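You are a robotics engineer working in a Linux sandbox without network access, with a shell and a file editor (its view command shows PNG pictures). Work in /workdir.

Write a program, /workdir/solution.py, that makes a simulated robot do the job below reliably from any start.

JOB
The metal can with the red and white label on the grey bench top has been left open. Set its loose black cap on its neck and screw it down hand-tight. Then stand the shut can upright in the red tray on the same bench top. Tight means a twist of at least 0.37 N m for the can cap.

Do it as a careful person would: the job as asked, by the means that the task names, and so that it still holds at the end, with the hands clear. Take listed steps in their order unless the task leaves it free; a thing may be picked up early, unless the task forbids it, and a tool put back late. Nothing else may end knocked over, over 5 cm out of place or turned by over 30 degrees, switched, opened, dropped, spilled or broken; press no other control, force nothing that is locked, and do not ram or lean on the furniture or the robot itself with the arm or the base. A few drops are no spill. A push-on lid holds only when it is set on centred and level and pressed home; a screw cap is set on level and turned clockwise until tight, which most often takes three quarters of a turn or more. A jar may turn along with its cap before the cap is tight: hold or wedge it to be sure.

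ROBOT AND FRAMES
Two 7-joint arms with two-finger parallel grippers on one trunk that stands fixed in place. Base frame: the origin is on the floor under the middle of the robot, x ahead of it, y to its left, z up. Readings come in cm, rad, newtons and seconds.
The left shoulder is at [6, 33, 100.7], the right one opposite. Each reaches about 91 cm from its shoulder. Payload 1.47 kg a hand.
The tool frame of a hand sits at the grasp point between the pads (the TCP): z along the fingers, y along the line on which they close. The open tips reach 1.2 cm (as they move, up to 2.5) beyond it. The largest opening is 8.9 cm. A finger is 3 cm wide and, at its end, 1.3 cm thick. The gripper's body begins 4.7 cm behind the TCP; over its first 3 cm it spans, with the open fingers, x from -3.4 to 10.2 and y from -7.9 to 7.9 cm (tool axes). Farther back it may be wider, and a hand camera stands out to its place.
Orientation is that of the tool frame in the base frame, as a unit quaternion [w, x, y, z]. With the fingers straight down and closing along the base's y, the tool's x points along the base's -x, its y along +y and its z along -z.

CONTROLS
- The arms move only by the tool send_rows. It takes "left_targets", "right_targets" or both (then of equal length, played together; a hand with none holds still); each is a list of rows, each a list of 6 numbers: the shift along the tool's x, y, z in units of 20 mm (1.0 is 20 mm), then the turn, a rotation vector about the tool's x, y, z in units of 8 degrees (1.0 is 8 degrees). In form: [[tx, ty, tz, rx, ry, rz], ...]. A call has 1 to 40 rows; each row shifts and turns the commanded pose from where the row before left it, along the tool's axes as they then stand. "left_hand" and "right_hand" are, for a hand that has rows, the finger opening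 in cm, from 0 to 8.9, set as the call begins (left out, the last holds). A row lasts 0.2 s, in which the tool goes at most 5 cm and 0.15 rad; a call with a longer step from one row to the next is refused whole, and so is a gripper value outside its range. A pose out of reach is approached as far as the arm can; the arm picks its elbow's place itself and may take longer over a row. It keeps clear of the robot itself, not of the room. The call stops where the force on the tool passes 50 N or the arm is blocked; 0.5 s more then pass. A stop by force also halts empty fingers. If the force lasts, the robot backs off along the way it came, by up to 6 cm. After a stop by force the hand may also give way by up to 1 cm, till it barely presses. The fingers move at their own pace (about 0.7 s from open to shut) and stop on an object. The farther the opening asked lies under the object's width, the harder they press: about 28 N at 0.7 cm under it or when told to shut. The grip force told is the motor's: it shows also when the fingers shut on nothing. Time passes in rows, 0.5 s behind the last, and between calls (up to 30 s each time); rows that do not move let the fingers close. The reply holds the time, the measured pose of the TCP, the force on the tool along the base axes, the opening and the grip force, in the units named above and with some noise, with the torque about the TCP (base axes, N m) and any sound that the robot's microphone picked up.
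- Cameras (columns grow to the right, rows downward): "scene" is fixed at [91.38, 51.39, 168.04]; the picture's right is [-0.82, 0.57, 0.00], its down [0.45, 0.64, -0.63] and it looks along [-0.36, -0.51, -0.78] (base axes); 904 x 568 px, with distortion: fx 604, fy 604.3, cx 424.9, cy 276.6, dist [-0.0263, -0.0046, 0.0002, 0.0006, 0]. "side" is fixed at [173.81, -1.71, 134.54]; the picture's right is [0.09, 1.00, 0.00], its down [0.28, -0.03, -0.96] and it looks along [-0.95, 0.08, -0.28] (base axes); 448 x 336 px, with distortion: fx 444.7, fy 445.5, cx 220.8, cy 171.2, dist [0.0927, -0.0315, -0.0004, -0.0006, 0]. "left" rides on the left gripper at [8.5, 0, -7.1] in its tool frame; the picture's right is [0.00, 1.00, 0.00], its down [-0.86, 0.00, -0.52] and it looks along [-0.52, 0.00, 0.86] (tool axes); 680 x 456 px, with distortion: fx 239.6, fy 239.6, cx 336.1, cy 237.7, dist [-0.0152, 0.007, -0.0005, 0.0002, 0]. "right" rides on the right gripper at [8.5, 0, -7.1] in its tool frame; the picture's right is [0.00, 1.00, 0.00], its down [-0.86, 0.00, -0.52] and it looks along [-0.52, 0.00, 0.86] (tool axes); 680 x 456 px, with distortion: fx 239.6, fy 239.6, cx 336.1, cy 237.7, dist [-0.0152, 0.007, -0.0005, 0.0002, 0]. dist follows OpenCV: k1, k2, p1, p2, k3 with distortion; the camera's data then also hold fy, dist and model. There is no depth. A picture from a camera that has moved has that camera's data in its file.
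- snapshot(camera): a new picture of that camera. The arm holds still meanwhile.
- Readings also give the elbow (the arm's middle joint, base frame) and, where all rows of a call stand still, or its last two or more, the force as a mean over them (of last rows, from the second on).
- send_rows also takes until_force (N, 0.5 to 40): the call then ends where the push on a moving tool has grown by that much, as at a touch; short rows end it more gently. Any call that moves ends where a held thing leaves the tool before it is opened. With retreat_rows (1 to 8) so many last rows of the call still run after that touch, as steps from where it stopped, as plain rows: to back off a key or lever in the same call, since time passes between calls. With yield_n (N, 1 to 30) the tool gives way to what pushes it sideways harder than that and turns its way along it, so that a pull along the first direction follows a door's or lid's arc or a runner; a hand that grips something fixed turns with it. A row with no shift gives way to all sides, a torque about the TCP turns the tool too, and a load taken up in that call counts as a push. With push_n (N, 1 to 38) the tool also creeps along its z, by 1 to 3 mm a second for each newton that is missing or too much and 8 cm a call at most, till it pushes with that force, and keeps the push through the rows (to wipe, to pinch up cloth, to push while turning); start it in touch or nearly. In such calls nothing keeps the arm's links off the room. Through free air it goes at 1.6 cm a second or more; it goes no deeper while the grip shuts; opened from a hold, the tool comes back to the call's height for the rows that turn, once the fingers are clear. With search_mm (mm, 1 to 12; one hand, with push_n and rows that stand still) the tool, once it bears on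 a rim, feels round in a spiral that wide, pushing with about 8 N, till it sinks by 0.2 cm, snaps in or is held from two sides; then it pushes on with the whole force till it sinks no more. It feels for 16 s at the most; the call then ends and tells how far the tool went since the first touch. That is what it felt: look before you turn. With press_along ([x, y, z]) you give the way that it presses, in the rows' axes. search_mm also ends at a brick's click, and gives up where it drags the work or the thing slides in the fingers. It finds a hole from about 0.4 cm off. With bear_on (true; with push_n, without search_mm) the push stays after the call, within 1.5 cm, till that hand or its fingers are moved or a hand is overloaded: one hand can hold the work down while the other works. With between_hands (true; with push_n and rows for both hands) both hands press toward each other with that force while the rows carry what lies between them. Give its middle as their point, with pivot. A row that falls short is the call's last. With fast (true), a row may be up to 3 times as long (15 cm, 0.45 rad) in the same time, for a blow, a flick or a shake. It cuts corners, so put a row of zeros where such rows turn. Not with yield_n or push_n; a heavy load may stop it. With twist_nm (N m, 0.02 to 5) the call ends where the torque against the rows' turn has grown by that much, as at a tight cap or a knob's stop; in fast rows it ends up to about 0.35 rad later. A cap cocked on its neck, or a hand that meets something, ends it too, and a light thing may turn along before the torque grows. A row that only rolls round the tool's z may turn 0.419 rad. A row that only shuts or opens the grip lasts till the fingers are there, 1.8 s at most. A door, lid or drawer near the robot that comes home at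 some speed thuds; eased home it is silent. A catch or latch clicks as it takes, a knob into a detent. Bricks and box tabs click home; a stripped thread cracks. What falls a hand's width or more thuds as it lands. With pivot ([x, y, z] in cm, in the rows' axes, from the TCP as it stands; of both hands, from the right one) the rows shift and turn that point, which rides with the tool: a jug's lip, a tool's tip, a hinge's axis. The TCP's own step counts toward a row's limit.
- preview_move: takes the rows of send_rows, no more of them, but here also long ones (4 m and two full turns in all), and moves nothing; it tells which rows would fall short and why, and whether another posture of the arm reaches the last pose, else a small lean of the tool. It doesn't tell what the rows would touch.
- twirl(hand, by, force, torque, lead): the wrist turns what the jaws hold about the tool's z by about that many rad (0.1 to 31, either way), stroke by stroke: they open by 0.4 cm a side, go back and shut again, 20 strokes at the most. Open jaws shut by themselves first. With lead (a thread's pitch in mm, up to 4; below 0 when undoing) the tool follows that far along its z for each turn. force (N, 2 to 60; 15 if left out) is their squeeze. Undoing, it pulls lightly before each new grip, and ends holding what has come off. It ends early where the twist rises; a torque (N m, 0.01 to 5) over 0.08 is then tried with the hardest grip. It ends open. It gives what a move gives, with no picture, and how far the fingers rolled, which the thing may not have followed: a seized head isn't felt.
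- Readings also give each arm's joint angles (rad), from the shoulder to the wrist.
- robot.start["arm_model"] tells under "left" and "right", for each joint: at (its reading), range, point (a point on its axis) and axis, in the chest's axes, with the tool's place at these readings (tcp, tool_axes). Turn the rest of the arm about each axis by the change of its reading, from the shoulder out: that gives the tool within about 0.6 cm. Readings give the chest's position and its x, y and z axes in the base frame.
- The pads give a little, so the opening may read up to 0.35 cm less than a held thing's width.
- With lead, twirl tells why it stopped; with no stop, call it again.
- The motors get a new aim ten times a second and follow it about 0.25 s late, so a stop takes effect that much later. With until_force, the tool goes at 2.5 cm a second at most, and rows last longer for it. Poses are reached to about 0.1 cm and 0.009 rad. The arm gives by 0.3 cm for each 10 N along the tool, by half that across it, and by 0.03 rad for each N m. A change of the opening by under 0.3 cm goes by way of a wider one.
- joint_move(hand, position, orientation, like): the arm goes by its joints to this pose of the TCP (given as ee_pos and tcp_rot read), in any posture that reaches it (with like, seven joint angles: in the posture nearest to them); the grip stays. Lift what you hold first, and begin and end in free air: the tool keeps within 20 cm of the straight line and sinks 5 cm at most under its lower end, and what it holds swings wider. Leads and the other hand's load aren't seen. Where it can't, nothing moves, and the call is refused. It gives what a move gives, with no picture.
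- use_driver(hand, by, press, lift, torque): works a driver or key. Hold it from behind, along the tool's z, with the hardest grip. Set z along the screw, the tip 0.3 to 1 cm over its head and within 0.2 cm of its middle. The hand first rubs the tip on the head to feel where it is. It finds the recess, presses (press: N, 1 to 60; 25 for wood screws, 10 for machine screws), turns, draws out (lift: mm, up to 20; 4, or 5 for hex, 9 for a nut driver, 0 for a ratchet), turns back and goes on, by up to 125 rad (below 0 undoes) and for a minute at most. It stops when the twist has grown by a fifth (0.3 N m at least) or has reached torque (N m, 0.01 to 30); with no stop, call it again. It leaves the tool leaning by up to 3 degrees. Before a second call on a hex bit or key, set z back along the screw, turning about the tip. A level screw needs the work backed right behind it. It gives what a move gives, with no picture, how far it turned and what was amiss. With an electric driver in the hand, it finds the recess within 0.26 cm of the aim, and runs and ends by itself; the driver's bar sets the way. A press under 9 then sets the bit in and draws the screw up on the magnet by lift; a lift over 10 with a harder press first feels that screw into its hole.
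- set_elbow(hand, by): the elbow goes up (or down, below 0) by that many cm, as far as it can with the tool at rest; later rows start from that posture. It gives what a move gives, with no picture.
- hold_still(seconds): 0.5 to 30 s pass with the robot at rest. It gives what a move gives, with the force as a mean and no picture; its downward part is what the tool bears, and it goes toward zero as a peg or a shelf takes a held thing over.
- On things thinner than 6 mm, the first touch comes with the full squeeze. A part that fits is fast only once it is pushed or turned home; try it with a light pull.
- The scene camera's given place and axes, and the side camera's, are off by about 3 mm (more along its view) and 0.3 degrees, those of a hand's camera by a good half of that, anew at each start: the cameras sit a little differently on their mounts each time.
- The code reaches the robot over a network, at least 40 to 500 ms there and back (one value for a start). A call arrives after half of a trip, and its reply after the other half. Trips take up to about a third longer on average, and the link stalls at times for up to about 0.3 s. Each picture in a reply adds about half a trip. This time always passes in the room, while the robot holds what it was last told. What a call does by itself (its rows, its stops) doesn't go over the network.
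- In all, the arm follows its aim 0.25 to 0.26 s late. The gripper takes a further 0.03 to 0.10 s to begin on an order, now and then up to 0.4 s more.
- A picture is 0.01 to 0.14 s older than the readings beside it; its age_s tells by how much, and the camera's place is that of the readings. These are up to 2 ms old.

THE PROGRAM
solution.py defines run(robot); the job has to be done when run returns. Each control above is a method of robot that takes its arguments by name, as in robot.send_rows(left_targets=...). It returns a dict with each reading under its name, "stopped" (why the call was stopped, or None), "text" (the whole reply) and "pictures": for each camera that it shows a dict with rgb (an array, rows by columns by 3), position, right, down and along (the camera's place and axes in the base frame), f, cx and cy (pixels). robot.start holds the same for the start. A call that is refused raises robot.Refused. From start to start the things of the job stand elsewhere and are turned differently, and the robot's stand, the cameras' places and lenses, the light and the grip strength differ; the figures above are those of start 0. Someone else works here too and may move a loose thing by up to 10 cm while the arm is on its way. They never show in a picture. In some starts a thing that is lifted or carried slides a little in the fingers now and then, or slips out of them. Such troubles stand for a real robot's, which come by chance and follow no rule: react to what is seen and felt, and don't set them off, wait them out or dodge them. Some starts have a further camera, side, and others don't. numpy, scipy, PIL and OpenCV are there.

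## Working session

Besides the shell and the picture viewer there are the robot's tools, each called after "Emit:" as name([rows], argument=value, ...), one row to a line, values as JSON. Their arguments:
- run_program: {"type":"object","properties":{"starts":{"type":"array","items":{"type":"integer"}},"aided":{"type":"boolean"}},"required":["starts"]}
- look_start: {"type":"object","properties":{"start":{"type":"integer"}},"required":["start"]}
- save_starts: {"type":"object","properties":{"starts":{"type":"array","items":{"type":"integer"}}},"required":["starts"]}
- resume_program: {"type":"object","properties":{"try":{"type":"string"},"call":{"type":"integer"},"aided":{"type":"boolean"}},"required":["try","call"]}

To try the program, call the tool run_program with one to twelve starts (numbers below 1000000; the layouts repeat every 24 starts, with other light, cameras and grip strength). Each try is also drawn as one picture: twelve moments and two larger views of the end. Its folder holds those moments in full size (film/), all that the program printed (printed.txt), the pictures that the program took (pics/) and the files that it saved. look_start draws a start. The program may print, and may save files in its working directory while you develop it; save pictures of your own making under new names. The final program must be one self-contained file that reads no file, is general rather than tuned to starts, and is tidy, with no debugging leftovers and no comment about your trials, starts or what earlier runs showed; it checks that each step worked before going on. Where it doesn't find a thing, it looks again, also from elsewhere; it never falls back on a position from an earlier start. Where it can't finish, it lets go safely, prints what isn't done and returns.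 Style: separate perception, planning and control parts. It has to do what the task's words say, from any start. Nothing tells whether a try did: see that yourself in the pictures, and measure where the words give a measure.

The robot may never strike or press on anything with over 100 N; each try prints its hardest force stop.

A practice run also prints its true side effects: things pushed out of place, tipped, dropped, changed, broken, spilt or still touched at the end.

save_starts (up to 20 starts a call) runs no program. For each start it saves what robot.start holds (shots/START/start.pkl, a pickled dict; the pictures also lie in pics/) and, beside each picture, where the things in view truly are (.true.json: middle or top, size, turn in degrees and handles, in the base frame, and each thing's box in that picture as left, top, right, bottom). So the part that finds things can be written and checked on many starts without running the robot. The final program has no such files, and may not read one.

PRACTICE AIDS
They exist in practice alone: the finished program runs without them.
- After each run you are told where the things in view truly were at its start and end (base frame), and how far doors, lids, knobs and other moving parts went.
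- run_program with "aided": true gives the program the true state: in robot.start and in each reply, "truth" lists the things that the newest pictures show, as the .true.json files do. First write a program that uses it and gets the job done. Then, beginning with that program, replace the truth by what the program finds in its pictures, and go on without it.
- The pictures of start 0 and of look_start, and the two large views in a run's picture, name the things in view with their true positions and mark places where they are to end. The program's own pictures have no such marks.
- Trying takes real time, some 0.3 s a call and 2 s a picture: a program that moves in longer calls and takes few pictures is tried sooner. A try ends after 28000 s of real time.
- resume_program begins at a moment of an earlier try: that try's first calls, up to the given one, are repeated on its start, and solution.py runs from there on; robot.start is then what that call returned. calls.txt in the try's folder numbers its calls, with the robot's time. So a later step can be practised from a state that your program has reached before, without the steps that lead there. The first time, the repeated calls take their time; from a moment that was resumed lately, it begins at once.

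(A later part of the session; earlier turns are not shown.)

```bash
cd /workdir; ls -la . dev runs | head -100; cat dev/p0_head.py dev/p1_see.py
```

```text
.:
total 40
drwxr-xr-x  7 agent agent 4096 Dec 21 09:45 .
drwxr-xr-x 22 root  root  4096 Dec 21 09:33 ..
drwxr-xr-x  2 agent agent 4096 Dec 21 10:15 dev
drwxr-xr-x  2 agent agent 4096 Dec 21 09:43 pics
drwxr-xr-x 20 agent agent 4096 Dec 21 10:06 runs
drwxr-xr-x 26 agent agent 4096 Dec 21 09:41 shots
-rw-r--r--  1 agent agent 6586 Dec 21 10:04 solution.py
drwxr-xr-x  3 agent agent 4096 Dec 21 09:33 start0
-rw-r--r--  1 agent agent  915 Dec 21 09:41 summ.py

dev:
total 124
drwxr-xr-x 2 agent agent  4096 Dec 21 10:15 .
drwxr-xr-x 7 agent agent  4096 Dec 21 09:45 ..
-rw-r--r-- 1 agent agent  5046 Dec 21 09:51 base.py
-rw-r--r-- 1 agent agent  1071 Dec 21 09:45 exp1.py
-rw-r--r-- 1 agent agent  1723 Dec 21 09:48 exp2.py
-rw-r--r-- 1 agent agent   562 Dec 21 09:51 exp3.py
-rw-r--r-- 1 agent agent   570 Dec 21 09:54 exp4.py
-rw-r--r-- 1 agent agent   974 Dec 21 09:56 exp5.py
-rw-r--r-- 1 agent agent  1540 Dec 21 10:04 exp6.py
-rw-r--r-- 1 agent agent   850 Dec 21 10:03 fing.py
-rw-r--r-- 1 agent agent   540 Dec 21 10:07 load.py
-rw-r--r-- 1 agent agent  1762 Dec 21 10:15 p0_head.py
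-rw-r--r-- 1 agent agent  6045 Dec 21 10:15 p1_see.py
-rw-r--r-- 1 agent agent 10838 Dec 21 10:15 p2_find.py
-rw-r--r-- 1 agent agent 13135 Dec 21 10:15 p3_plan.py
-rw-r--r-- 1 agent agent  1773 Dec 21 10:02 prof.py
-rw-r--r-- 1 agent agent   601 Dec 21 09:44 reach.py
-rw-r--r-- 1 agent agent   744 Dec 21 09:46 sheet.py
-rw-r--r-- 1 agent agent  2079 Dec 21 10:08 t_cal.py
-rw-r--r-- 1 agent agent  1779 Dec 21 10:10 t_find.py
-rw-r--r-- 1 agent agent   858 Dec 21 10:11 t_find2.py
-rw-r--r-- 1 agent agent   923 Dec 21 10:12 t_k.py
-rw-r--r-- 1 agent agent  1369 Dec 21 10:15 t_plan.py
-rw-r--r-- 1 agent agent   692 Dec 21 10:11 t_v.py

runs:
total 80
drwxr-xr-x 20 agent agent 4096 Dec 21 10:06 .
drwxr-xr-x  7 agent agent 4096 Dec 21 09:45 ..
drwxr-xr-x  4 agent agent 4096 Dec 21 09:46 003_start0
drwxr-xr-x  4 agent agent 4096 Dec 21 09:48 004_start0
drwxr-xr-x  4 agent agent 4096 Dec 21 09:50 005_start0
drwxr-xr-x  4 agent agent 4096 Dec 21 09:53 006_start0
drwxr-xr-x  3 agent agent 4096 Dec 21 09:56 007_start0
drwxr-xr-x  4 agent agent 4096 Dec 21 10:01 008_start0
drwxr-xr-x  4 agent agent 4096 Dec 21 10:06 009_start25
drwxr-xr-x  4 agent agent 4096 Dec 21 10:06 009_start26
drwxr-xr-x  4 agent agent 4096 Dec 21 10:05 009_start27
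drwxr-xr-x  4 agent agent 4096 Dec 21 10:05 009_start28
drwxr-xr-x  4 agent agent 4096 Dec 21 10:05 009_start29
drwxr-xr-x  4 agent agent 4096 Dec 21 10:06 009_start31
drwxr-xr-x  4 agent agent 4096 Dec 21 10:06 009_start33
drwxr-xr-x  4 agent agent 4096 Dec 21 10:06 009_start34
drwxr-xr-x  4 agent agent 4096 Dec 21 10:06 009_start38
drwxr-xr-x  4 agent agent 4096 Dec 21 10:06 009_start43
drwxr-xr-x  4 agent agent 4096 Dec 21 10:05 009_start46
drwxr-xr-x  4 agent agent 4096 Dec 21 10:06 009_start47
"""Screw the loose cap onto the can, then stand the can in the red tray.

The left hand holds the can on the bench, where the right hand can reach its neck from straight
above; the right hand sets the cap on and screws it tight; the left hand then carries the can to
the tray. The scene is surveyed anew between the steps, and the next step follows from what is seen.

Lengths are in cm, in the base frame; angles are in degrees.
"""
from dataclasses import dataclass, replace

import cv2
import numpy as np
from scipy import ndimage
from scipy.optimize import least_squares
from scipy.spatial.transform import Rotation

# ----------------------------------------------------------------------------- things and robot

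CAN_RADIUS, CAN_HEIGHT = 4.0, 16.8
SHOULDER_HEIGHT, COLLAR_HEIGHT = 11.6, 15.0
COLLAR_RADIUS, NECK_RADIUS, MOUTH_RADIUS = 2.15, 1.83, 1.6
CAP_RADIUS, CAP_HEIGHT = 2.1, 1.6
SHUT_HEIGHT = 17.2
TRAY_HALF, TRAY_FOOT_HALF, TRAY_HEIGHT = (12.0, 8.0), (11.3, 7.3), 8.5

USUAL_BENCH_HEIGHT = 80.0                     # first guess; the height is then measured
BENCH_AREA = ((42.0, 104.0), (-62.0, 72.0))   # x and y ranges searched for things

OPEN, HALF_OPEN = 8.9, 6.2          # finger openings
TIP_REACH, PAD_HALF_WIDTH = 2.35, 1.5   # of a finger that is shut on the cap or the neck
TIGHT_TORQUE, AIMED_TORQUE = 0.37, 0.6  # N m

UP = np.array([0.0, 0.0, 1.0])


def unit(heading):
    """The level unit vector with this heading."""
    angle = np.radians(heading)
    return np.stack([np.cos(angle), np.sin(angle), 0.0 * angle], -1)


def heading_of(vector):
    return np.degrees(np.arctan2(vector[1], vector[0]))


def apart(a, b):
    """Distance between two places, seen from above."""
    return float(np.hypot(a[0] - b[0], a[1] - b[1]))


# ----------------------------------------------------------------------------------- perception

class View:
    """A picture with the place and the lens of its camera."""

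    def __init__(self, picture, position=None, axes=None):
        self.rgb = np.ascontiguousarray(picture["rgb"])
        self.position = np.asarray(picture["position"] if position is None else position, float)
        self.axes = np.array([picture[k] for k in ("right", "down", "along")] if axes is None else axes)
        self.focal = np.array([picture["f"], picture.get("fy", picture["f"])], float)
        self.centre = np.array([picture["cx"], picture["cy"]], float)
        self.distortion = np.asarray(picture.get("dist", np.zeros(5)), float)
        colour = self.rgb.astype(np.float32)
        self.grey = cv2.GaussianBlur(colour.mean(2), (0, 0), 0.6)
        self.shade = np.log(self.grey + 25.0)
        red = colour[..., 0]
        self.redness = cv2.GaussianBlur((red - colour[..., 1:].max(2)) / (red + 10.0), (0, 0), 0.8)

    def project(self, points):
        local = (np.asarray(points, float) - self.position) @ self.axes.T
        depth = np.maximum(local[..., 2], 1e-3)
        x, y = np.clip(local[..., 0] / depth, -2, 2), np.clip(local[..., 1] / depth, -2, 2)
        k1, k2, p1, p2, k3 = self.distortion
        r2 = x * x + y * y
        near = np.minimum(r2, 3.2)
        gain = 1 + near * (k1 + near * (k2 + near * k3))
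        u = x * gain + 2 * p1 * x * y + p2 * (r2 + 2 * x * x)
        v = y * gain + 2 * p2 * x * y + p1 * (r2 + 2 * y * y)
        return np.stack([u, v], -1) * self.focal + self.centre

    def shows(self, pixels, margin=2):
        height, width = self.grey.shape
        return ((pixels >= margin) & (pixels <= [width - 1 - margin, height - 1 - margin])).all(-1)

    @staticmethod
    def sample(image, pixels):
        pixels = pixels.astype(np.float32)
        return cv2.remap(image, pixels[..., 0], pixels[..., 1], cv2.INTER_LINEAR,
                         borderMode=cv2.BORDER_REPLICATE)


@dataclass
class Outline:
    """Points on an edge of a model, with directions along it and out of the thing."""
    points: np.ndarray
    along: np.ndarray
    outward: np.ndarray
    contrast: int = 1        # 1: brighter outside, -1: darker outside, 0: either
    image: str = "shade"
    least_step: float = 0.02  # change per pixel that counts as an edge


def find_edge_points(view, outline, reach):
    """For each outline point: the nearby edge's pixel, the normal there, and if there is one."""
    pixels = view.project(outline.points)
    tangent = view.project(outline.points + 0.02 * outline.along) - pixels
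    normal = np.stack([tangent[:, 1], -tangent[:, 0]], -1)
    normal /= np.linalg.norm(normal, axis=1, keepdims=True) + 1e-9
    outward = view.project(outline.points + 0.02 * outline.outward) - pixels
    normal *= np.where((outward * normal).sum(1) < 0, -1, 1)[:, None]
    offsets = np.arange(-reach - 1, reach + 1.01, 0.5)
    lines = pixels[:, None] + offsets[:, None] * normal[:, None]
    profile = view.sample(getattr(view, outline.image), lines)
    slope = (profile[:, 2:] - profile[:, :-2])
    slope = slope * outline.contrast if outline.contrast else np.abs(slope)
    offsets = offsets[2:-2]
    before, here, after = slope[:, :-2], slope[:, 1:-1], slope[:, 2:]
    peaks = np.where((here >= before) & (here > after), here, 0.0)
    best = (peaks * (1 - 0.5 * (offsets / reach) ** 2)).argmax(1)
    row = np.arange(len(pixels))
    a, b, c = before[row, best], here[row, best], after[row, best]
    shift = offsets[best] + 0.25 * np.clip((c - a) / np.maximum(2 * b - a - c, 1e-6), -1, 1)
    found = (peaks[row, best] > outline.least_step) & view.shows(pixels)
    return pixels + shift[:, None] * normal, normal, found


def fit_outlines(views, model, guess, spread, reaches=(5, 3, 2, 2), tolerance=1.0):
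    """Fits the parameters of model(parameters, view) -> outlines to the edges in the views.

    spread tells how far each parameter may be from its guess. Returns the parameters and, for
    each view and outline, the share of the outline that lies on an edge.
    """
    guess = np.asarray(guess, float)
    parameters = guess.copy()

    def misses(values, edges):
        return [[((view.project(outline.points) - pixels) * normal).sum(1)
                 for outline, (pixels, normal, _) in zip(model(values, view), found)]
                for view, found in zip(views, edges)]

    for reach in reaches:
        edges = [[find_edge_points(view, outline, reach) for outline in model(parameters, view)]
                 for view in views]
        valid = np.concatenate([found for row in edges for _, _, found in row])

        def flat(values):
            return np.concatenate([miss for row in misses(values, edges) for miss in row])[valid]

        miss = flat(parameters)
        jacobian = np.stack([(flat(parameters + step) - miss) / 0.01
                             for step in 0.01 * np.eye(len(guess))], -1)
        prior = np.diag(1.0 / np.asarray(spread, float) ** 2)
        change = np.zeros(len(guess))
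        for scale in np.geomspace(reach, 0.25 * reach, 6):
            weighted = jacobian.T / (1 + ((miss + jacobian @ change) / scale) ** 2) ** 2
            change = -np.linalg.solve(weighted @ jacobian + prior,
                                      weighted @ miss + prior @ (parameters - guess))
        parameters = parameters + change
    support = [[np.mean(found & (np.abs(miss) < tolerance)) for miss, (_, _, found) in zip(*pair)]
               for pair in zip(misses(parameters, edges), edges)]
    return parameters, np.array(support)


def segment(a, b, outward, count=12, **looks):
    a, b = np.asarray(a, float), np.asarray(b, float)
    along = np.tile((b - a) / np.linalg.norm(b - a), (count, 1))
    return Outline(np.linspace(a, b, count), along, np.tile(outward, (count, 1)), **looks)


def arc(centre, radius, headings, **looks):
    return Outline(centre + radius * unit(headings), unit(headings + 90), unit(headings), **looks)
```

```bash
cd /workdir; cat dev/p2_find.py
```

```text
def ring(centre, radius, height):
    return centre + radius * unit(np.arange(0, 360, 10.0)) + height * UP


def silhouette(view, corners, count=60, **looks):
    """The outline of the convex body that these points span."""
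    pixels = view.project(corners)
    order = cv2.convexHull(pixels.astype(np.float32), returnPoints=False).ravel()
    order = np.append(order, order[0])
    way = np.append(0, np.cumsum(np.linalg.norm(np.diff(pixels[order], axis=0), axis=1)))
    stops = (np.arange(count) + 0.5) / count * way[-1]
    points = np.stack([np.interp(stops, way, corners[order, i]) for i in range(3)], -1)
    side = np.clip(np.searchsorted(way, stops), 1, len(order) - 1)
    along = corners[order[side]] - corners[order[side - 1]]
    along /= np.linalg.norm(along, axis=1, keepdims=True) + 1e-9
    return Outline(points, along, points - corners.mean(0), **looks)


def fit_body(views, outlines_at, guess, spread, reaches=(3, 2, 2)):
    """Fits a body's place; outlines_at(place, view) gives its outlines. Returns place, support."""
    place = np.asarray(guess, float)
    for reach in reaches:
        drawn = {view: outlines_at(place, view) for view in views}

        def shifted(values, view):
            return [replace(o, points=o.points + (values - place)) for o in drawn[view]]

        place, support = fit_outlines(views, shifted, place, spread, (reach,))
    return place, support


def camera_mount(picture, hand_position, hand_rotation):
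    """A hand camera's place and axes in the tool frame, set right by where it sees the open fingers."""
    finger_edges = [((0.99, 4.5, 1.11), (-1.21, 4.5, 1.11), (0, 0, 1)),
                    ((-1.53, 4.5, 0.64), (-1.55, 4.5, -1.86), (-1, 0, 0)),
                    ((1.39, 5.28, 0.94), (1.39, 5.28, -0.26), (0, 1, 0)),
                    ((1.39, 4.85, 1.15), (1.39, 5.2, 1.15), (0, 0, 1)),
                    ((1.39, 5.37, -0.86), (1.39, 5.38, -2.56), (0, 1, 0))]
    view = View(picture)
    view.position = (view.position - hand_position) @ hand_rotation
    view.axes = view.axes @ hand_rotation

    def fingers(offset, _):
        return [segment(a * side - offset, b * side - offset, outward * side, least_step=0.05)
                for side in np.array([[1, 1, 1], [1, -1, 1]]) for a, b, outward in finger_edges]

    offset, support = fit_outlines([view], fingers, np.zeros(3), [0.3] * 3, (12, 6, 3, 3))
    return view.position + offset * (support.mean() > 0.7), view.axes


class Map:
    """A level grid onto which pictures are drawn as if seen from straight above."""

    def __init__(self, step, near=None, radius=15.0):
        area = BENCH_AREA if near is None else [(c - radius, c + radius) for c in near[:2]]
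        self.step = step
        self.x, self.y = np.meshgrid(*[np.arange(*span, step) for span in area], indexing="ij")

    def draw(self, view, image, height):
        """The image as it falls on the plane at that height, and where the view covers it."""
        pixels = view.project(np.stack([self.x, self.y, np.full_like(self.x, height)], -1))
        return view.sample(image, pixels), view.shows(pixels)

    def kernel_axes(self, radius):
        cells = int(radius / self.step) + 1
        return np.mgrid[-cells:cells + 1, -cells:cells + 1] * self.step

    def peaks(self, score, count, height):
        tops = np.flatnonzero((score == ndimage.maximum_filter(score, int(2 / self.step) + 1))
                              & (score > 0))
        tops = tops[np.argsort(-score.flat[tops])[:count]]
        return [np.array([self.x.flat[i], self.y.flat[i], height]) for i in tops]


def dark_discs(view, radius, height, near, count=6):
    """Likely middles of a level disc of that radius and height that is darker than its border."""
    grid = Map(0.12, near)
    shade, covered = grid.draw(view, view.shade, height)
    slope_x, slope_y = np.gradient(shade, grid.step)
    weight = covered / (np.hypot(slope_x, slope_y) + 0.3).astype(np.float32)
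    x, y = grid.kernel_axes(radius + 0.5)
    distance = np.hypot(x, y) + 1e-9
    border = np.exp(-((distance - radius + 0.05) / 0.1) ** 2)
    border /= border.sum() * distance
    match = cv2.filter2D(slope_x * weight, -1, border * x) + cv2.filter2D(slope_y * weight, -1, border * y)
    return grid.peaks(match, count, height)


def cap_outlines(foot, view):
    return [silhouette(view, np.vstack([ring(foot, CAP_RADIUS, 0), ring(foot, CAP_RADIUS, CAP_HEIGHT)]),
                       least_step=0.06)]


def can_body_outline(foot, view):
    rings = [(CAN_RADIUS, 0.6), (CAN_RADIUS, SHOULDER_HEIGHT), (NECK_RADIUS, COLLAR_HEIGHT)]
    return silhouette(view, np.vstack([ring(foot, *r) for r in rings]), contrast=0, least_step=0.015)


def open_can_outlines(foot, view):
    top, all_round = foot + CAN_HEIGHT * UP, np.arange(0, 360, 6.0)
    return [arc(top, MOUTH_RADIUS, all_round, least_step=0.03),
            arc(top, NECK_RADIUS + 0.04, all_round, contrast=-1),
            can_body_outline(foot, view)]


def shut_can_outlines(foot, view):
    return cap_outlines(foot + (SHUT_HEIGHT - CAP_HEIGHT) * UP, view) + [can_body_outline(foot, view)]


def darkness(view, centre, radius):
    """How bright a level disc is, relative to the picture as a whole."""
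    points = np.array([ring(centre, share * radius, 0) for share in (0.2, 0.5, 0.75)])
    return float(np.median(view.sample(view.grey, view.project(points))) / np.median(view.grey))


@dataclass
class Looks:
    """How a thing is recognised: by a dark disc near its top, then by its outlines."""
    disc_radius: float
    disc_height: float
    outlines: object
    least_support: float


LOOSE_CAP = Looks(CAP_RADIUS, 1.0, cap_outlines, 0.65)
OPEN_CAN = Looks(MOUTH_RADIUS, CAN_HEIGHT, open_can_outlines, 0.5)
SHUT_CAN = Looks(CAP_RADIUS, SHUT_HEIGHT - 0.6, shut_can_outlines, 0.55)


def hidden_by_can(view, can, place):
    corners = np.vstack([ring(can, CAN_RADIUS, 0), ring(can, CAN_RADIUS, SHOULDER_HEIGHT),
                         ring(can, CAP_RADIUS, SHUT_HEIGHT)])
    hull = cv2.convexHull(view.project(corners).astype(np.float32))
    return cv2.pointPolygonTest(hull, tuple(view.project(place)), False) > 0


def find_thing(views, looks, floor, near=None, not_behind=None):
    """The middle of the thing's foot, which stands at the height floor, or None."""
    finds = []
    for view in views:
        for disc in dark_discs(view, looks.disc_radius, floor + looks.disc_height, near):
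            foot, support = fit_body([view], looks.outlines, disc - looks.disc_height * UP, [1, 1, 0.01])
            disc = foot + looks.disc_height * UP
            if (support.mean() > looks.least_support and darkness(view, disc, looks.disc_radius) < 0.8
                    and not (not_behind is not None and hidden_by_can(view, not_behind, disc))):
                finds.append((foot, support.mean(), view))

    def backing(find):
        return find[1] + sum(max([support for foot, support, seen_in in finds
                                  if seen_in is view and apart(foot, find[0]) < 1.5], default=0.0)
                             for view in views)

    return max(finds, key=backing)[0] if finds else None


def refine_can_from_side(view, guess):
    """The can's place as seen from beside it, or None if it isn't near the guess."""
    def outlines(foot, _):
        neck = np.vstack([ring(foot, NECK_RADIUS, h) for h in (COLLAR_HEIGHT + 0.2, CAN_HEIGHT)])
        return [can_body_outline(foot, view), silhouette(view, neck, 30, contrast=0)]

    foot, support = fit_body([view], outlines, guess, [0.3, 0.3, 0.1], (8, 5, 3, 2))
    return foot if support.mean() > 0.45 else None


def find_held_cap(view, expected):
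    """The middle of the held cap's lower rim, in the tool frame (in which view is), or None."""
    spread = np.arange(-48, 49, 4.0)

    def outlines(rim, _):
        return [arc(rim, CAP_RADIUS, spread, least_step=0.04),
                arc(rim - CAP_HEIGHT * UP, CAP_RADIUS, spread + 180, least_step=0.04)]

    rim, support = fit_outlines([view], outlines, expected, [0.5, 0.05, 0.5], (14, 8, 4, 2))
    return (rim, support[0])


@dataclass
class Tray:
    centre: np.ndarray   # the middle of its foot
    heading: float       # of its long side

    def corners(self):
        along, across = unit(self.heading), unit(self.heading + 90)
        corners = []
        for (length, width), height in ((TRAY_FOOT_HALF, 0.0), (TRAY_HALF, TRAY_HEIGHT)):
            corners += [self.centre + i * (length - a) * along + j * (width - b) * across + height * UP
                        for i in (-1, 1) for j in (-1, 1) for a, b in ((0, 0.7), (0.7, 0))]
        return np.array(corners)


def find_tray(views, bench, height_spread=0.05):
    grid = Map(0.5)
    red = seen = 0.0
    for view in views:
        redness, covered = grid.draw(view, view.redness, bench + TRAY_HEIGHT)
        red, seen = red + covered * np.clip((redness - 0.3) / 0.25, 0, 1), seen + covered
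    red = (red / np.maximum(seen, 1)).astype(np.float32)
    x, y = grid.kernel_axes(18)
    best, tray = 0.3, None
    for heading in range(0, 180, 5):
        c, s, _ = unit(heading)
        beyond = np.maximum(np.abs(c * x + s * y) - TRAY_HALF[0], np.abs(c * y - s * x) - TRAY_HALF[1])
        inside, around = beyond < 0, (beyond >= 0) & (beyond < 2)
        score = cv2.filter2D(red, -1, inside / inside.sum() - 0.3 * around / around.sum(),
                             borderType=cv2.BORDER_CONSTANT)
        if score.max() > best:
            best, tray = score.max(), Tray(grid.peaks(score, 1, bench)[0], heading)
    if tray is None:
        return None

    def outlines(values, view):
        corners = Tray(values[:3], values[3]).corners()
        return [silhouette(view, corners, 100, contrast=-1, image="redness", least_step=0.08)]

    values, support = fit_outlines(views, outlines, [*tray.centre, tray.heading],
                                   [2, 2, height_spread, 10], (20, 12, 6, 4), tolerance=2.0)
    return Tray(values[:3], values[3]) if support.max() > 0.35 else None


def find_front_edge(views, bench):
    """The x of the bench's near edge: the one line across that all views put in the same place."""
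    grid = Map(0.25)
    votes = 0.0
    for view in views:
        colour, covered = grid.draw(view, np.log(view.rgb + np.float32(25)), bench)
        colour = cv2.GaussianBlur(colour, (0, 0), 1.0)
        colour = np.dstack([colour.mean(2), 3 * (colour[..., 1] - colour[..., 0])])
        step = np.gradient(colour, axis=0) * (covered & (np.abs(grid.y) < 45))[..., None]
        count = (step[..., 0] != 0).sum(1)
        strength = np.linalg.norm(np.clip(step, -0.02, 0.02).sum(1), axis=1) / np.maximum(count, 120)
        votes = votes + np.log(ndimage.maximum_filter1d(strength, 5) + 0.002)
    return float(grid.x[ndimage.gaussian_filter1d(votes, 1.5).argmax(), 0])
```

```bash
cd /workdir; cat dev/p3_plan.py; cat dev/base.py
```

```text
# ------------------------------------------------------------------------------------- planning

@dataclass
class Scene:
    """What is on the bench. Places are those of the things' feet."""
    bench: float
    edge: float
    tray: Tray
    can: np.ndarray
    cap: np.ndarray = None   # None once it is on the can


def hand_rotation(heading, lean):
    """Fingers down (lean 0) to level (lean 90) toward heading, the camera on the outer side."""
    return Rotation.from_euler("ZYZ", [heading, 180 - lean, 180], degrees=True).as_matrix()


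class Reach:
    """How far one arm can stretch, from the lengths of its links."""

    def __init__(self, start, side):
        model = start["arm_model"][side]
        points, tcp = np.array(model["point"]), np.array(model["tcp"])
        fingers = np.array(model["tool_axes"])[2]
        self.shoulder = points[0] @ np.array(start["chest axes"]) + start["chest position"]
        self.length = np.linalg.norm(points[3] - points[1]) + np.linalg.norm(points[5] - points[3])
        self.hand_length = (tcp - points[5]) @ fingers
        self.wrist_offset = np.linalg.norm(np.cross(tcp - points[5], fingers))

    def heading_to(self, place):
        return heading_of(place - self.shoulder)

    def spare(self, position, fingers=-UP):
        """The stretch that is left with the TCP there and the fingers in that direction."""
        back = self.shoulder - position + self.hand_length * fingers
        across = np.linalg.norm(np.cross(back, fingers)) - self.wrist_offset
        return self.length - np.hypot(back @ fingers, across)


@dataclass
class Block:
    """An obstacle that rises from the bench; its plan is a rectangle, grown by a radius."""
    centre: np.ndarray
    height: float
    radius: float = 0.0
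    half: tuple = (0.0, 0.0)
    heading: float = 0.0

    def distance(self, points):
        offset = points - self.centre
        plan = np.abs(offset @ np.array([unit(self.heading), unit(self.heading + 90)]).T) - self.half
        beside = np.linalg.norm(np.maximum(plan, 0), axis=-1) + np.minimum(plan.max(-1), 0)
        return np.maximum(beside - self.radius, offset[..., 2] - self.height)


def can_blocks(can):
    return [Block(can, 13.0, CAN_RADIUS), Block(can, 14.5, 3.1), Block(can, SHUT_HEIGHT, COLLAR_RADIUS)]


def cap_blocks(cap):
    return [] if cap is None else [Block(cap, CAP_HEIGHT, CAP_RADIUS)]


def tray_blocks(tray):
    return [Block(tray.centre, TRAY_HEIGHT, half=TRAY_HALF, heading=tray.heading)]


def holding_hand_blocks(can, heading):
    return [Block(can - back * unit(heading), height, half=half, heading=heading)
            for back, height, half in ((0.0, 9.0, (1.6, 5.6)), (5.5, 10.0, (3.0, 7.9)),
                                       (17.0, 18.0, (12.5, 5.3)))]


def hand_points(opening):
    """Points that fill the gripper, in the tool frame."""
    inner, knuckle = opening / 2, min(7.9, opening / 2 + 4.1)
    boxes = [((-1.6, 1.6), (inner, inner + 1.3), (-3.0, 1.5)),   # finger
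             ((-1.6, 1.6), (inner, knuckle), (-8.0, -3.0)),      # its linkage
             ((-3.7, 3.7), (0.0, 5.3), (-15.0, -4.7)),           # body
             ((-6.5, -3.7), (0.0, 2.2), (-12.5, -7.7)),          # box on the body
             ((3.7, 10.2), (0.0, 2.3), (-12.0, -4.7)),           # camera
             ((-4.5, 4.5), (0.0, 5.0), (-28.0, -15.0))]          # wrist
    half = np.vstack([np.stack(np.meshgrid(*[np.linspace(a, b, int((b - a) / 2.5) + 2) for a, b in box]),
                               -1).reshape(-1, 3) for box in boxes])
    return np.vstack([half, half * [1, -1, 1]])


HAND_POINTS = {opening: hand_points(opening) for opening in (OPEN, HALF_OPEN)}


def gap(points, blocks):
    return min((float(block.distance(points).min()) for block in blocks), default=np.inf)


def hand_gap(positions, rotation, opening, blocks):
    return gap(np.array(positions)[:, None] + HAND_POINTS[opening] @ rotation.T, blocks)


@dataclass
class Grasp:
    side: str
    heading: float
    lean: float
    offset: np.ndarray   # from the thing's foot to the TCP
    room: float = 0.0    # between the hand and what stands nearby

    @property
    def rotation(self):
        return hand_rotation(self.heading, self.lean)

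    def position(self, foot, back=0.0):
        return foot + self.offset - back * self.rotation[:, 2]


def pinch(side, heading, lean, lowest):
    """A grasp from above in which the fingers' lowest corners come down to that height."""
    sine, cosine = np.sin(np.radians(lean)), np.cos(np.radians(lean))
    height = lowest + TIP_REACH * cosine + PAD_HALF_WIDTH * sine
    return Grasp(side, heading, lean, height * UP - 0.9 * sine * unit(heading))


class Planner:
    """Chooses grasps, places and ways."""

    LEAST_ROOM, AMPLE_ROOM, LEAST_SPARE = 1.2, 3.5, 1.0
    HOLD_HEIGHT, HOLD_LEAN, HOLD_APPROACH = 7.0, 83.0, 10.0
    CAP_CARRY_HEIGHT = 20.8   # of the TCP over the bench, on the way to the neck

    def __init__(self, start):
        self.reach = {side: Reach(start, side) for side in ("left", "right")}

    def neck_grasp(self, sides, can, goal, lift):
        """The most upright grasp of the can's top with which a hand can lift it and take it to goal."""
        for least_spare in (2.0, 0.3):
            for lean in range(25, 76, 5):
                for side in sides:
                    reach = self.reach[side]
                    farther = max(can, goal, key=lambda place: apart(place, reach.shoulder))
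                    grasp = pinch(side, reach.heading_to(farther), lean, COLLAR_HEIGHT + 0.1)
                    if min(reach.spare(grasp.position(place) + lift * UP, grasp.rotation[:, 2])
                           for place in (can, goal)) > least_spare:
                        return grasp
        return None

    def hold_grasp(self, scene, can, cap):
        """The left hand's grasp of the can's body from the side, or None."""
        blocks = tray_blocks(scene.tray) + cap_blocks(cap)
        reach, grasps = self.reach["left"], []
        for heading in range(-45, 1, 5):
            grasp = Grasp("left", heading, self.HOLD_LEAN, self.HOLD_HEIGHT * UP)
            way = [grasp.position(can, share * self.HOLD_APPROACH) for share in (0.0, 0.5, 1.0)]
            wrist = grasp.position(can, reach.hand_length)
            if reach.spare(way[0], grasp.rotation[:, 2]) > self.LEAST_SPARE and wrist[0] < scene.edge - 8:
                grasp.room = min(hand_gap(way, grasp.rotation, OPEN, blocks), self.AMPLE_ROOM)
                grasps.append(grasp)
        best = max(grasps, key=lambda g: g.room - 0.02 * abs(g.heading + 25), default=None)
        return best if best and best.room > self.LEAST_ROOM else None

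    def over_cap(self, cap):
        """The place nearest to straight above the cap at which the upright right hand clears the can."""
        reach, position = self.reach["right"], cap + self.CAP_CARRY_HEIGHT * UP
        while reach.spare(position) < self.LEAST_SPARE:
            position = position - 0.25 * unit(reach.heading_to(cap))
        return position

    def upright_cap_grasp(self, cap, blocks):
        """The right hand's grasp of the cap from straight above, or None."""
        reach, grasps = self.reach["right"], []
        if reach.spare(cap + 6 * UP) < self.LEAST_SPARE:
            return None
        for turn in range(-135, 136, 15):
            grasp = pinch("right", reach.heading_to(cap) + turn, 0, 0.1)
            way = np.linspace(grasp.position(cap), self.over_cap(cap), 3)
            grasp.room = min(hand_gap(way, grasp.rotation, HALF_OPEN, blocks), self.AMPLE_ROOM)
            grasps.append((grasp.room - 0.003 * abs(turn), grasp))
        best = max(grasps, key=lambda scored: scored[0])[1]
        return best if best.room > self.LEAST_ROOM else None

    def shifting_cap_grasp(self, scene, goal):
        """A grasp, leaning if need be, with which a hand can take the cap to goal, or None."""
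        blocks, grasps = tray_blocks(scene.tray) + can_blocks(scene.can), []
        for side, reach in self.reach.items():
            for lean in (0, 15, 25, 35, 45):
                for turn in range(-135, 136, 15) if lean == 0 else range(-60, 61, 15):
                    grasp = pinch(side, reach.heading_to(scene.cap) + turn, lean, 0.15)
                    way = [*np.linspace(grasp.position(scene.cap), grasp.position(goal), 4),
                           grasp.position(scene.cap, 6), grasp.position(goal, 6)]
                    if min(reach.spare(p + 2 * UP, grasp.rotation[:, 2]) for p in way) > self.LEAST_SPARE:
                        grasp.room = min(hand_gap(way, grasp.rotation, HALF_OPEN, blocks), self.AMPLE_ROOM)
                        grasps.append((grasp.room - 0.003 * abs(turn) - 0.03 * lean, grasp))
        best = max(grasps, key=lambda scored: scored[0], default=(0, None))[1]
        return best if best and best.room > 0.7 * self.LEAST_ROOM else None

    def work_room(self, scene, can, cap):
        """The least room that the hands have if the can is shut at this place; None if it can't be."""
        if self.reach["right"].spare(can + self.CAP_CARRY_HEIGHT * UP) < self.LEAST_SPARE:
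            return None
        if cap is not None and apart(can, cap) < 10:
            return None
        hold = self.hold_grasp(scene, can, cap)
        if hold is None or cap is None:
            return hold and hold.room
        blocks = tray_blocks(scene.tray) + can_blocks(can) + holding_hand_blocks(can, hold.heading)
        pick = self.upright_cap_grasp(cap, blocks)
        return pick and min(pick.room, hold.room)

    def work_place(self, scene, cap):
        """The best place for shutting the can with the cap lying there, or None."""
        best, best_score = None, -np.inf
        for depth in np.arange(CAN_RADIUS + 1, CAN_RADIUS + 8):
            for y in np.arange(-30.0, 10.0):
                place = np.array([scene.edge + depth, y, scene.bench])
                spare = self.reach["right"].spare(place + self.CAP_CARRY_HEIGHT * UP)
                score = 0.6 * min(depth, 8.0) + 0.5 * min(spare, 2.0) - 0.04 * apart(place, scene.can)
                if (score + self.AMPLE_ROOM < best_score or spare < self.LEAST_SPARE + 0.4
                        or gap(place, tray_blocks(scene.tray)) < CAN_RADIUS + 3):
                    continue
                room = self.work_room(scene, place, cap)
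                if room and room > self.LEAST_ROOM + 0.5 and score + room > best_score:
                    best, best_score = place, score + room
        return best

    def parking_places(self, scene, work_place):
        """Places for the cap beside the work place, the nearest to the cap first."""
        places = [np.array([scene.edge + depth, work_place[1] - aside, scene.bench])
                  for depth in (6.0, 8.0, 10.0) for aside in (16.0, 19.0, 22.0)]
        places = [place for place in places if self.reach["right"].spare(place + 6 * UP) > 2.0
                  and self.work_room(scene, work_place, place)]
        return sorted(places, key=lambda place: apart(place, scene.cap) - 1.5 * place[0])

    def free_place_for_can(self, scene):
        """A place near the can that leaves room round the cap, or None."""
        places = [scene.can + distance * unit(heading)
                  for distance in (4, 8, 12) for heading in range(0, 360, 20)]
        places = [place for place in places
                  if scene.edge + CAN_RADIUS + 2 < place[0] < max(scene.can[0], scene.edge + 20)
                  and gap(place, tray_blocks(scene.tray)) > CAN_RADIUS + 2]
        return max(places, key=lambda place: min(apart(place, scene.cap), 18.0)
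                   - 0.1 * apart(place, scene.can), default=None)

    @staticmethod
    def low_way(scene, goal):
        """Stops by which the can gets to goal just over the bench and clear of things, or None."""
        blocks = tray_blocks(scene.tray) + cap_blocks(scene.cap)
        needed = min(CAN_RADIUS + 1.5, gap(scene.can, blocks) - 0.05, gap(goal, blocks) - 0.05)
        middle = (scene.can + goal) / 2
        corners = [middle + distance * unit(heading)
                   for distance in range(2, 17, 2) for heading in range(0, 360, 15)]
        corners = [corner for corner in corners
                   if scene.edge + CAN_RADIUS + 1 < corner[0] < max(scene.can[0], scene.edge + 22)]
        corners.sort(key=lambda corner: apart(corner, scene.can) + apart(corner, goal))
        for way in [[goal]] + [[corner, goal] for corner in corners]:
            legs = zip([scene.can] + way, way)
            if all(gap(np.linspace(a, b, 30), blocks) > needed for a, b in legs):
                return way
        return None

    def beside_tray(self, scene):
        """The last place on the way to the tray at which the can is still clear of it."""
        place = scene.can
        for step in np.linspace(scene.can, scene.tray.centre, 80):
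            if gap(step, tray_blocks(scene.tray)) < CAN_RADIUS + 2.5:
                break
            place = step
        return place


def in_tray(tray, can):
    return tray_blocks(tray)[0].distance(can * [1, 1, 0]) < -(CAN_RADIUS - 1.0)


import numpy as np, cv2, pickle, time
from scipy.spatial.transform import Rotation as Rot
np.set_printoptions(precision=2,suppress=True,linewidth=150)

def quat_to_R(q): return Rot.from_quat([q[1],q[2],q[3],q[0]]).as_matrix()
def R_to_quat(R):
    x,y,z,w=Rot.from_matrix(R).as_quat(); return [float(w),float(x),float(y),float(z)]
def tool_R(heading,lean,roll=0.0):
    """heading: azimuth; lean: 0 = fingers down, 90 = level; roll about the fingers; degrees"""
    return (Rot.from_euler('z',heading,degrees=True)*Rot.from_euler('y',180-lean,degrees=True)*Rot.from_euler('z',roll,degrees=True)).as_matrix()

class Kin:
    def __init__(s,start,hand):
        m=start['arm_model'][hand]
        A=np.array(start['chest axes']).T; c=np.array(start['chest position'])
        s.at=np.array(m['at']); s.rng=np.array(m['range'])
        s.pt=np.array(m['point'])@A.T+c; s.ax=np.array(m['axis'])@A.T
        s.ax/=np.linalg.norm(s.ax,axis=1)[:,None]
        s.tcp=A@np.array(m['tcp'])+c; s.R0=A@np.array(m['tool_axes']).T
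    def fk(s,q):
        R=np.eye(3); t=np.zeros(3); P=[];Ax=[]
        for i in range(7):
            P.append(R@s.pt[i]+t); Ax.append(R@s.ax[i])
            Ri=cv2.Rodrigues(s.ax[i]*(q[i]-s.at[i]))[0]
            t=t+R@(s.pt[i]-Ri@s.pt[i]); R=R@Ri
        return R@s.tcp+t,R@s.R0,np.array(P),np.array(Ax)
    def ik(s,p,R,q0,iters=100):
        q=np.array(q0,float)
        for _ in range(iters):
            pp,RR,P,Ax=s.fk(q)
            e=np.r_[p-pp,20*cv2.Rodrigues(R@RR.T)[0].ravel()]
            if np.linalg.norm(e)<0.02: break
            J=np.vstack([np.cross(Ax,pp-P).T,20*Ax.T])
            dq=J.T@np.linalg.solve(J@J.T+4*np.eye(6),e)
            dq*=min(1,0.3/np.abs(dq).max())
            q=np.clip(q+dq,s.rng[:,0]+.05,s.rng[:,1]-.05)
        return q,np.linalg.norm(e)

class Arm:
    def __init__(s,robot,hand,state):
        s.r=robot;s.h=hand;s.S=state
        s.cp,s.cR=s.pose()
    def get(s,k): return np.array(s.S[s.h+'_'+k])
    def pose(s): return s.get('ee_pos'),quat_to_R(s.get('tcp_rot'))
    def upd(s,rep,tag=''):
        s.S.update(rep)
        p,R=s.pose()
        print(f"[{rep['t']:.0f}] {s.h[0]} {tag} p={p} F={s.get('wrist_force')} T={s.get('torque')} w={s.get('width')} q7={s.get('joint angles')[6]:.2f} {str(rep['stopped'] or '')[:150]}")
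        return rep
    def send(s,rows,width=None,tag='',**kw):
        a={s.h+'_targets':[list(map(float,r)) for r in rows]}
        if width is not None: a[s.h+'_hand']=width
        rep=s.r.send_rows(**a,**kw)
        s.upd(rep,tag)
        if rep['stopped']: s.cp,s.cR=s.pose()
        return rep
    def rows(s,p,R,step=3.0,astep=0.12):
        p0,R0=s.cp,s.cR
        rv=Rot.from_matrix(R0.T@R).as_rotvec()
        n=int(max(1,np.ceil(np.linalg.norm(p-p0)/step),np.ceil(np.linalg.norm(rv)/astep)))
        out=[];Rc=R0
        dR=Rot.from_rotvec(rv/n).as_matrix()
        for i in range(n):
            out.append(np.r_[Rc.T@(p-p0)/n/2,np.degrees(rv/n)/8]); Rc=Rc@dR
        return out
    def move(s,p=None,R=None,width=None,step=3.0,astep=0.12,tag='',**kw):
        p=s.cp if p is None else np.array(p,float); R=s.cR if R is None else R
        rows=s.rows(p,R,step,astep)
        s.cp,s.cR=p,R
        for i in range(0,len(rows),40):
            rep=s.send(rows[i:i+40],width,tag,**kw)
            if rep['stopped']: break
        return rep
    def grip(s,w,n=4): return s.send([[0]*6]*n,w,'grip')
    def jm(s,p,R,like=None):
        kw={} if like is None else {'like':[float(x) for x in like]}
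        rep=s.r.joint_move(hand=s.h,position=[float(x) for x in p],orientation=R_to_quat(R),**kw)
        s.cp,s.cR=np.array(p,float),R
        s.upd(rep,'jm'); return rep
def snap(robot,cam):
    return robot.snapshot(camera=cam)['pictures'][cam]
def project(pic,P):
    P=np.asarray(P,float)-pic['position']
    z=P@pic['along']; x=P@pic['right']/z; y=P@pic['down']/z
    k1,k2,p1,p2,k3=pic.get('dist',[0]*5); r2=x*x+y*y; d=1+r2*(k1+r2*(k2+r2*k3))
    u=x*d+2*p1*x*y+p2*(r2+2*x*x); v=y*d+p1*(r2+2*y*y)+2*p2*x*y
    return np.stack([pic['f']*u+pic['cx'],pic.get('fy',pic['f'])*v+pic['cy']],-1)
def rays(pic,uv):
    K=np.array([[pic['f'],0,pic['cx']],[0,pic.get('fy',pic['f']),pic['cy']],[0,0,1]])
    n=cv2.undistortPoints(np.asarray(uv,float).reshape(-1,1,2),K,np.array(pic.get('dist',[0]*5),float)).reshape(-1,2)
    return n[:,:1]*pic['right']+n[:,1:]*pic['down']+pic['along']
def on_plane(pic,uv,z):
    d=rays(pic,uv); return pic['position']+d*((z-pic['position'][2])/d[:,2:])

class Exp:
    def __init__(s,robot):
        s.r=robot; s.S=dict(robot.start); s.L=Arm(robot,'left',s.S); s.R=Arm(robot,'right',s.S); s.pics={}
    def tr(s):
        print('   ',[(t['name'][-6:],t['centre'],t.get('yaw'),t.get('tilt')) for t in s.S.get('truth',[]) if 'can' in t['name']])
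    def sn(s,tag,cam):
        rep=s.r.snapshot(camera=cam); s.S.update(rep); s.pics[tag]=rep['pictures'][cam]; pickle.dump(s.pics,open('pics.pkl','wb'))
def extra(rep):
    return [l for l in rep['text'].split('\n') if not l.startswith(('left_','right_','chest','t:'))]
```

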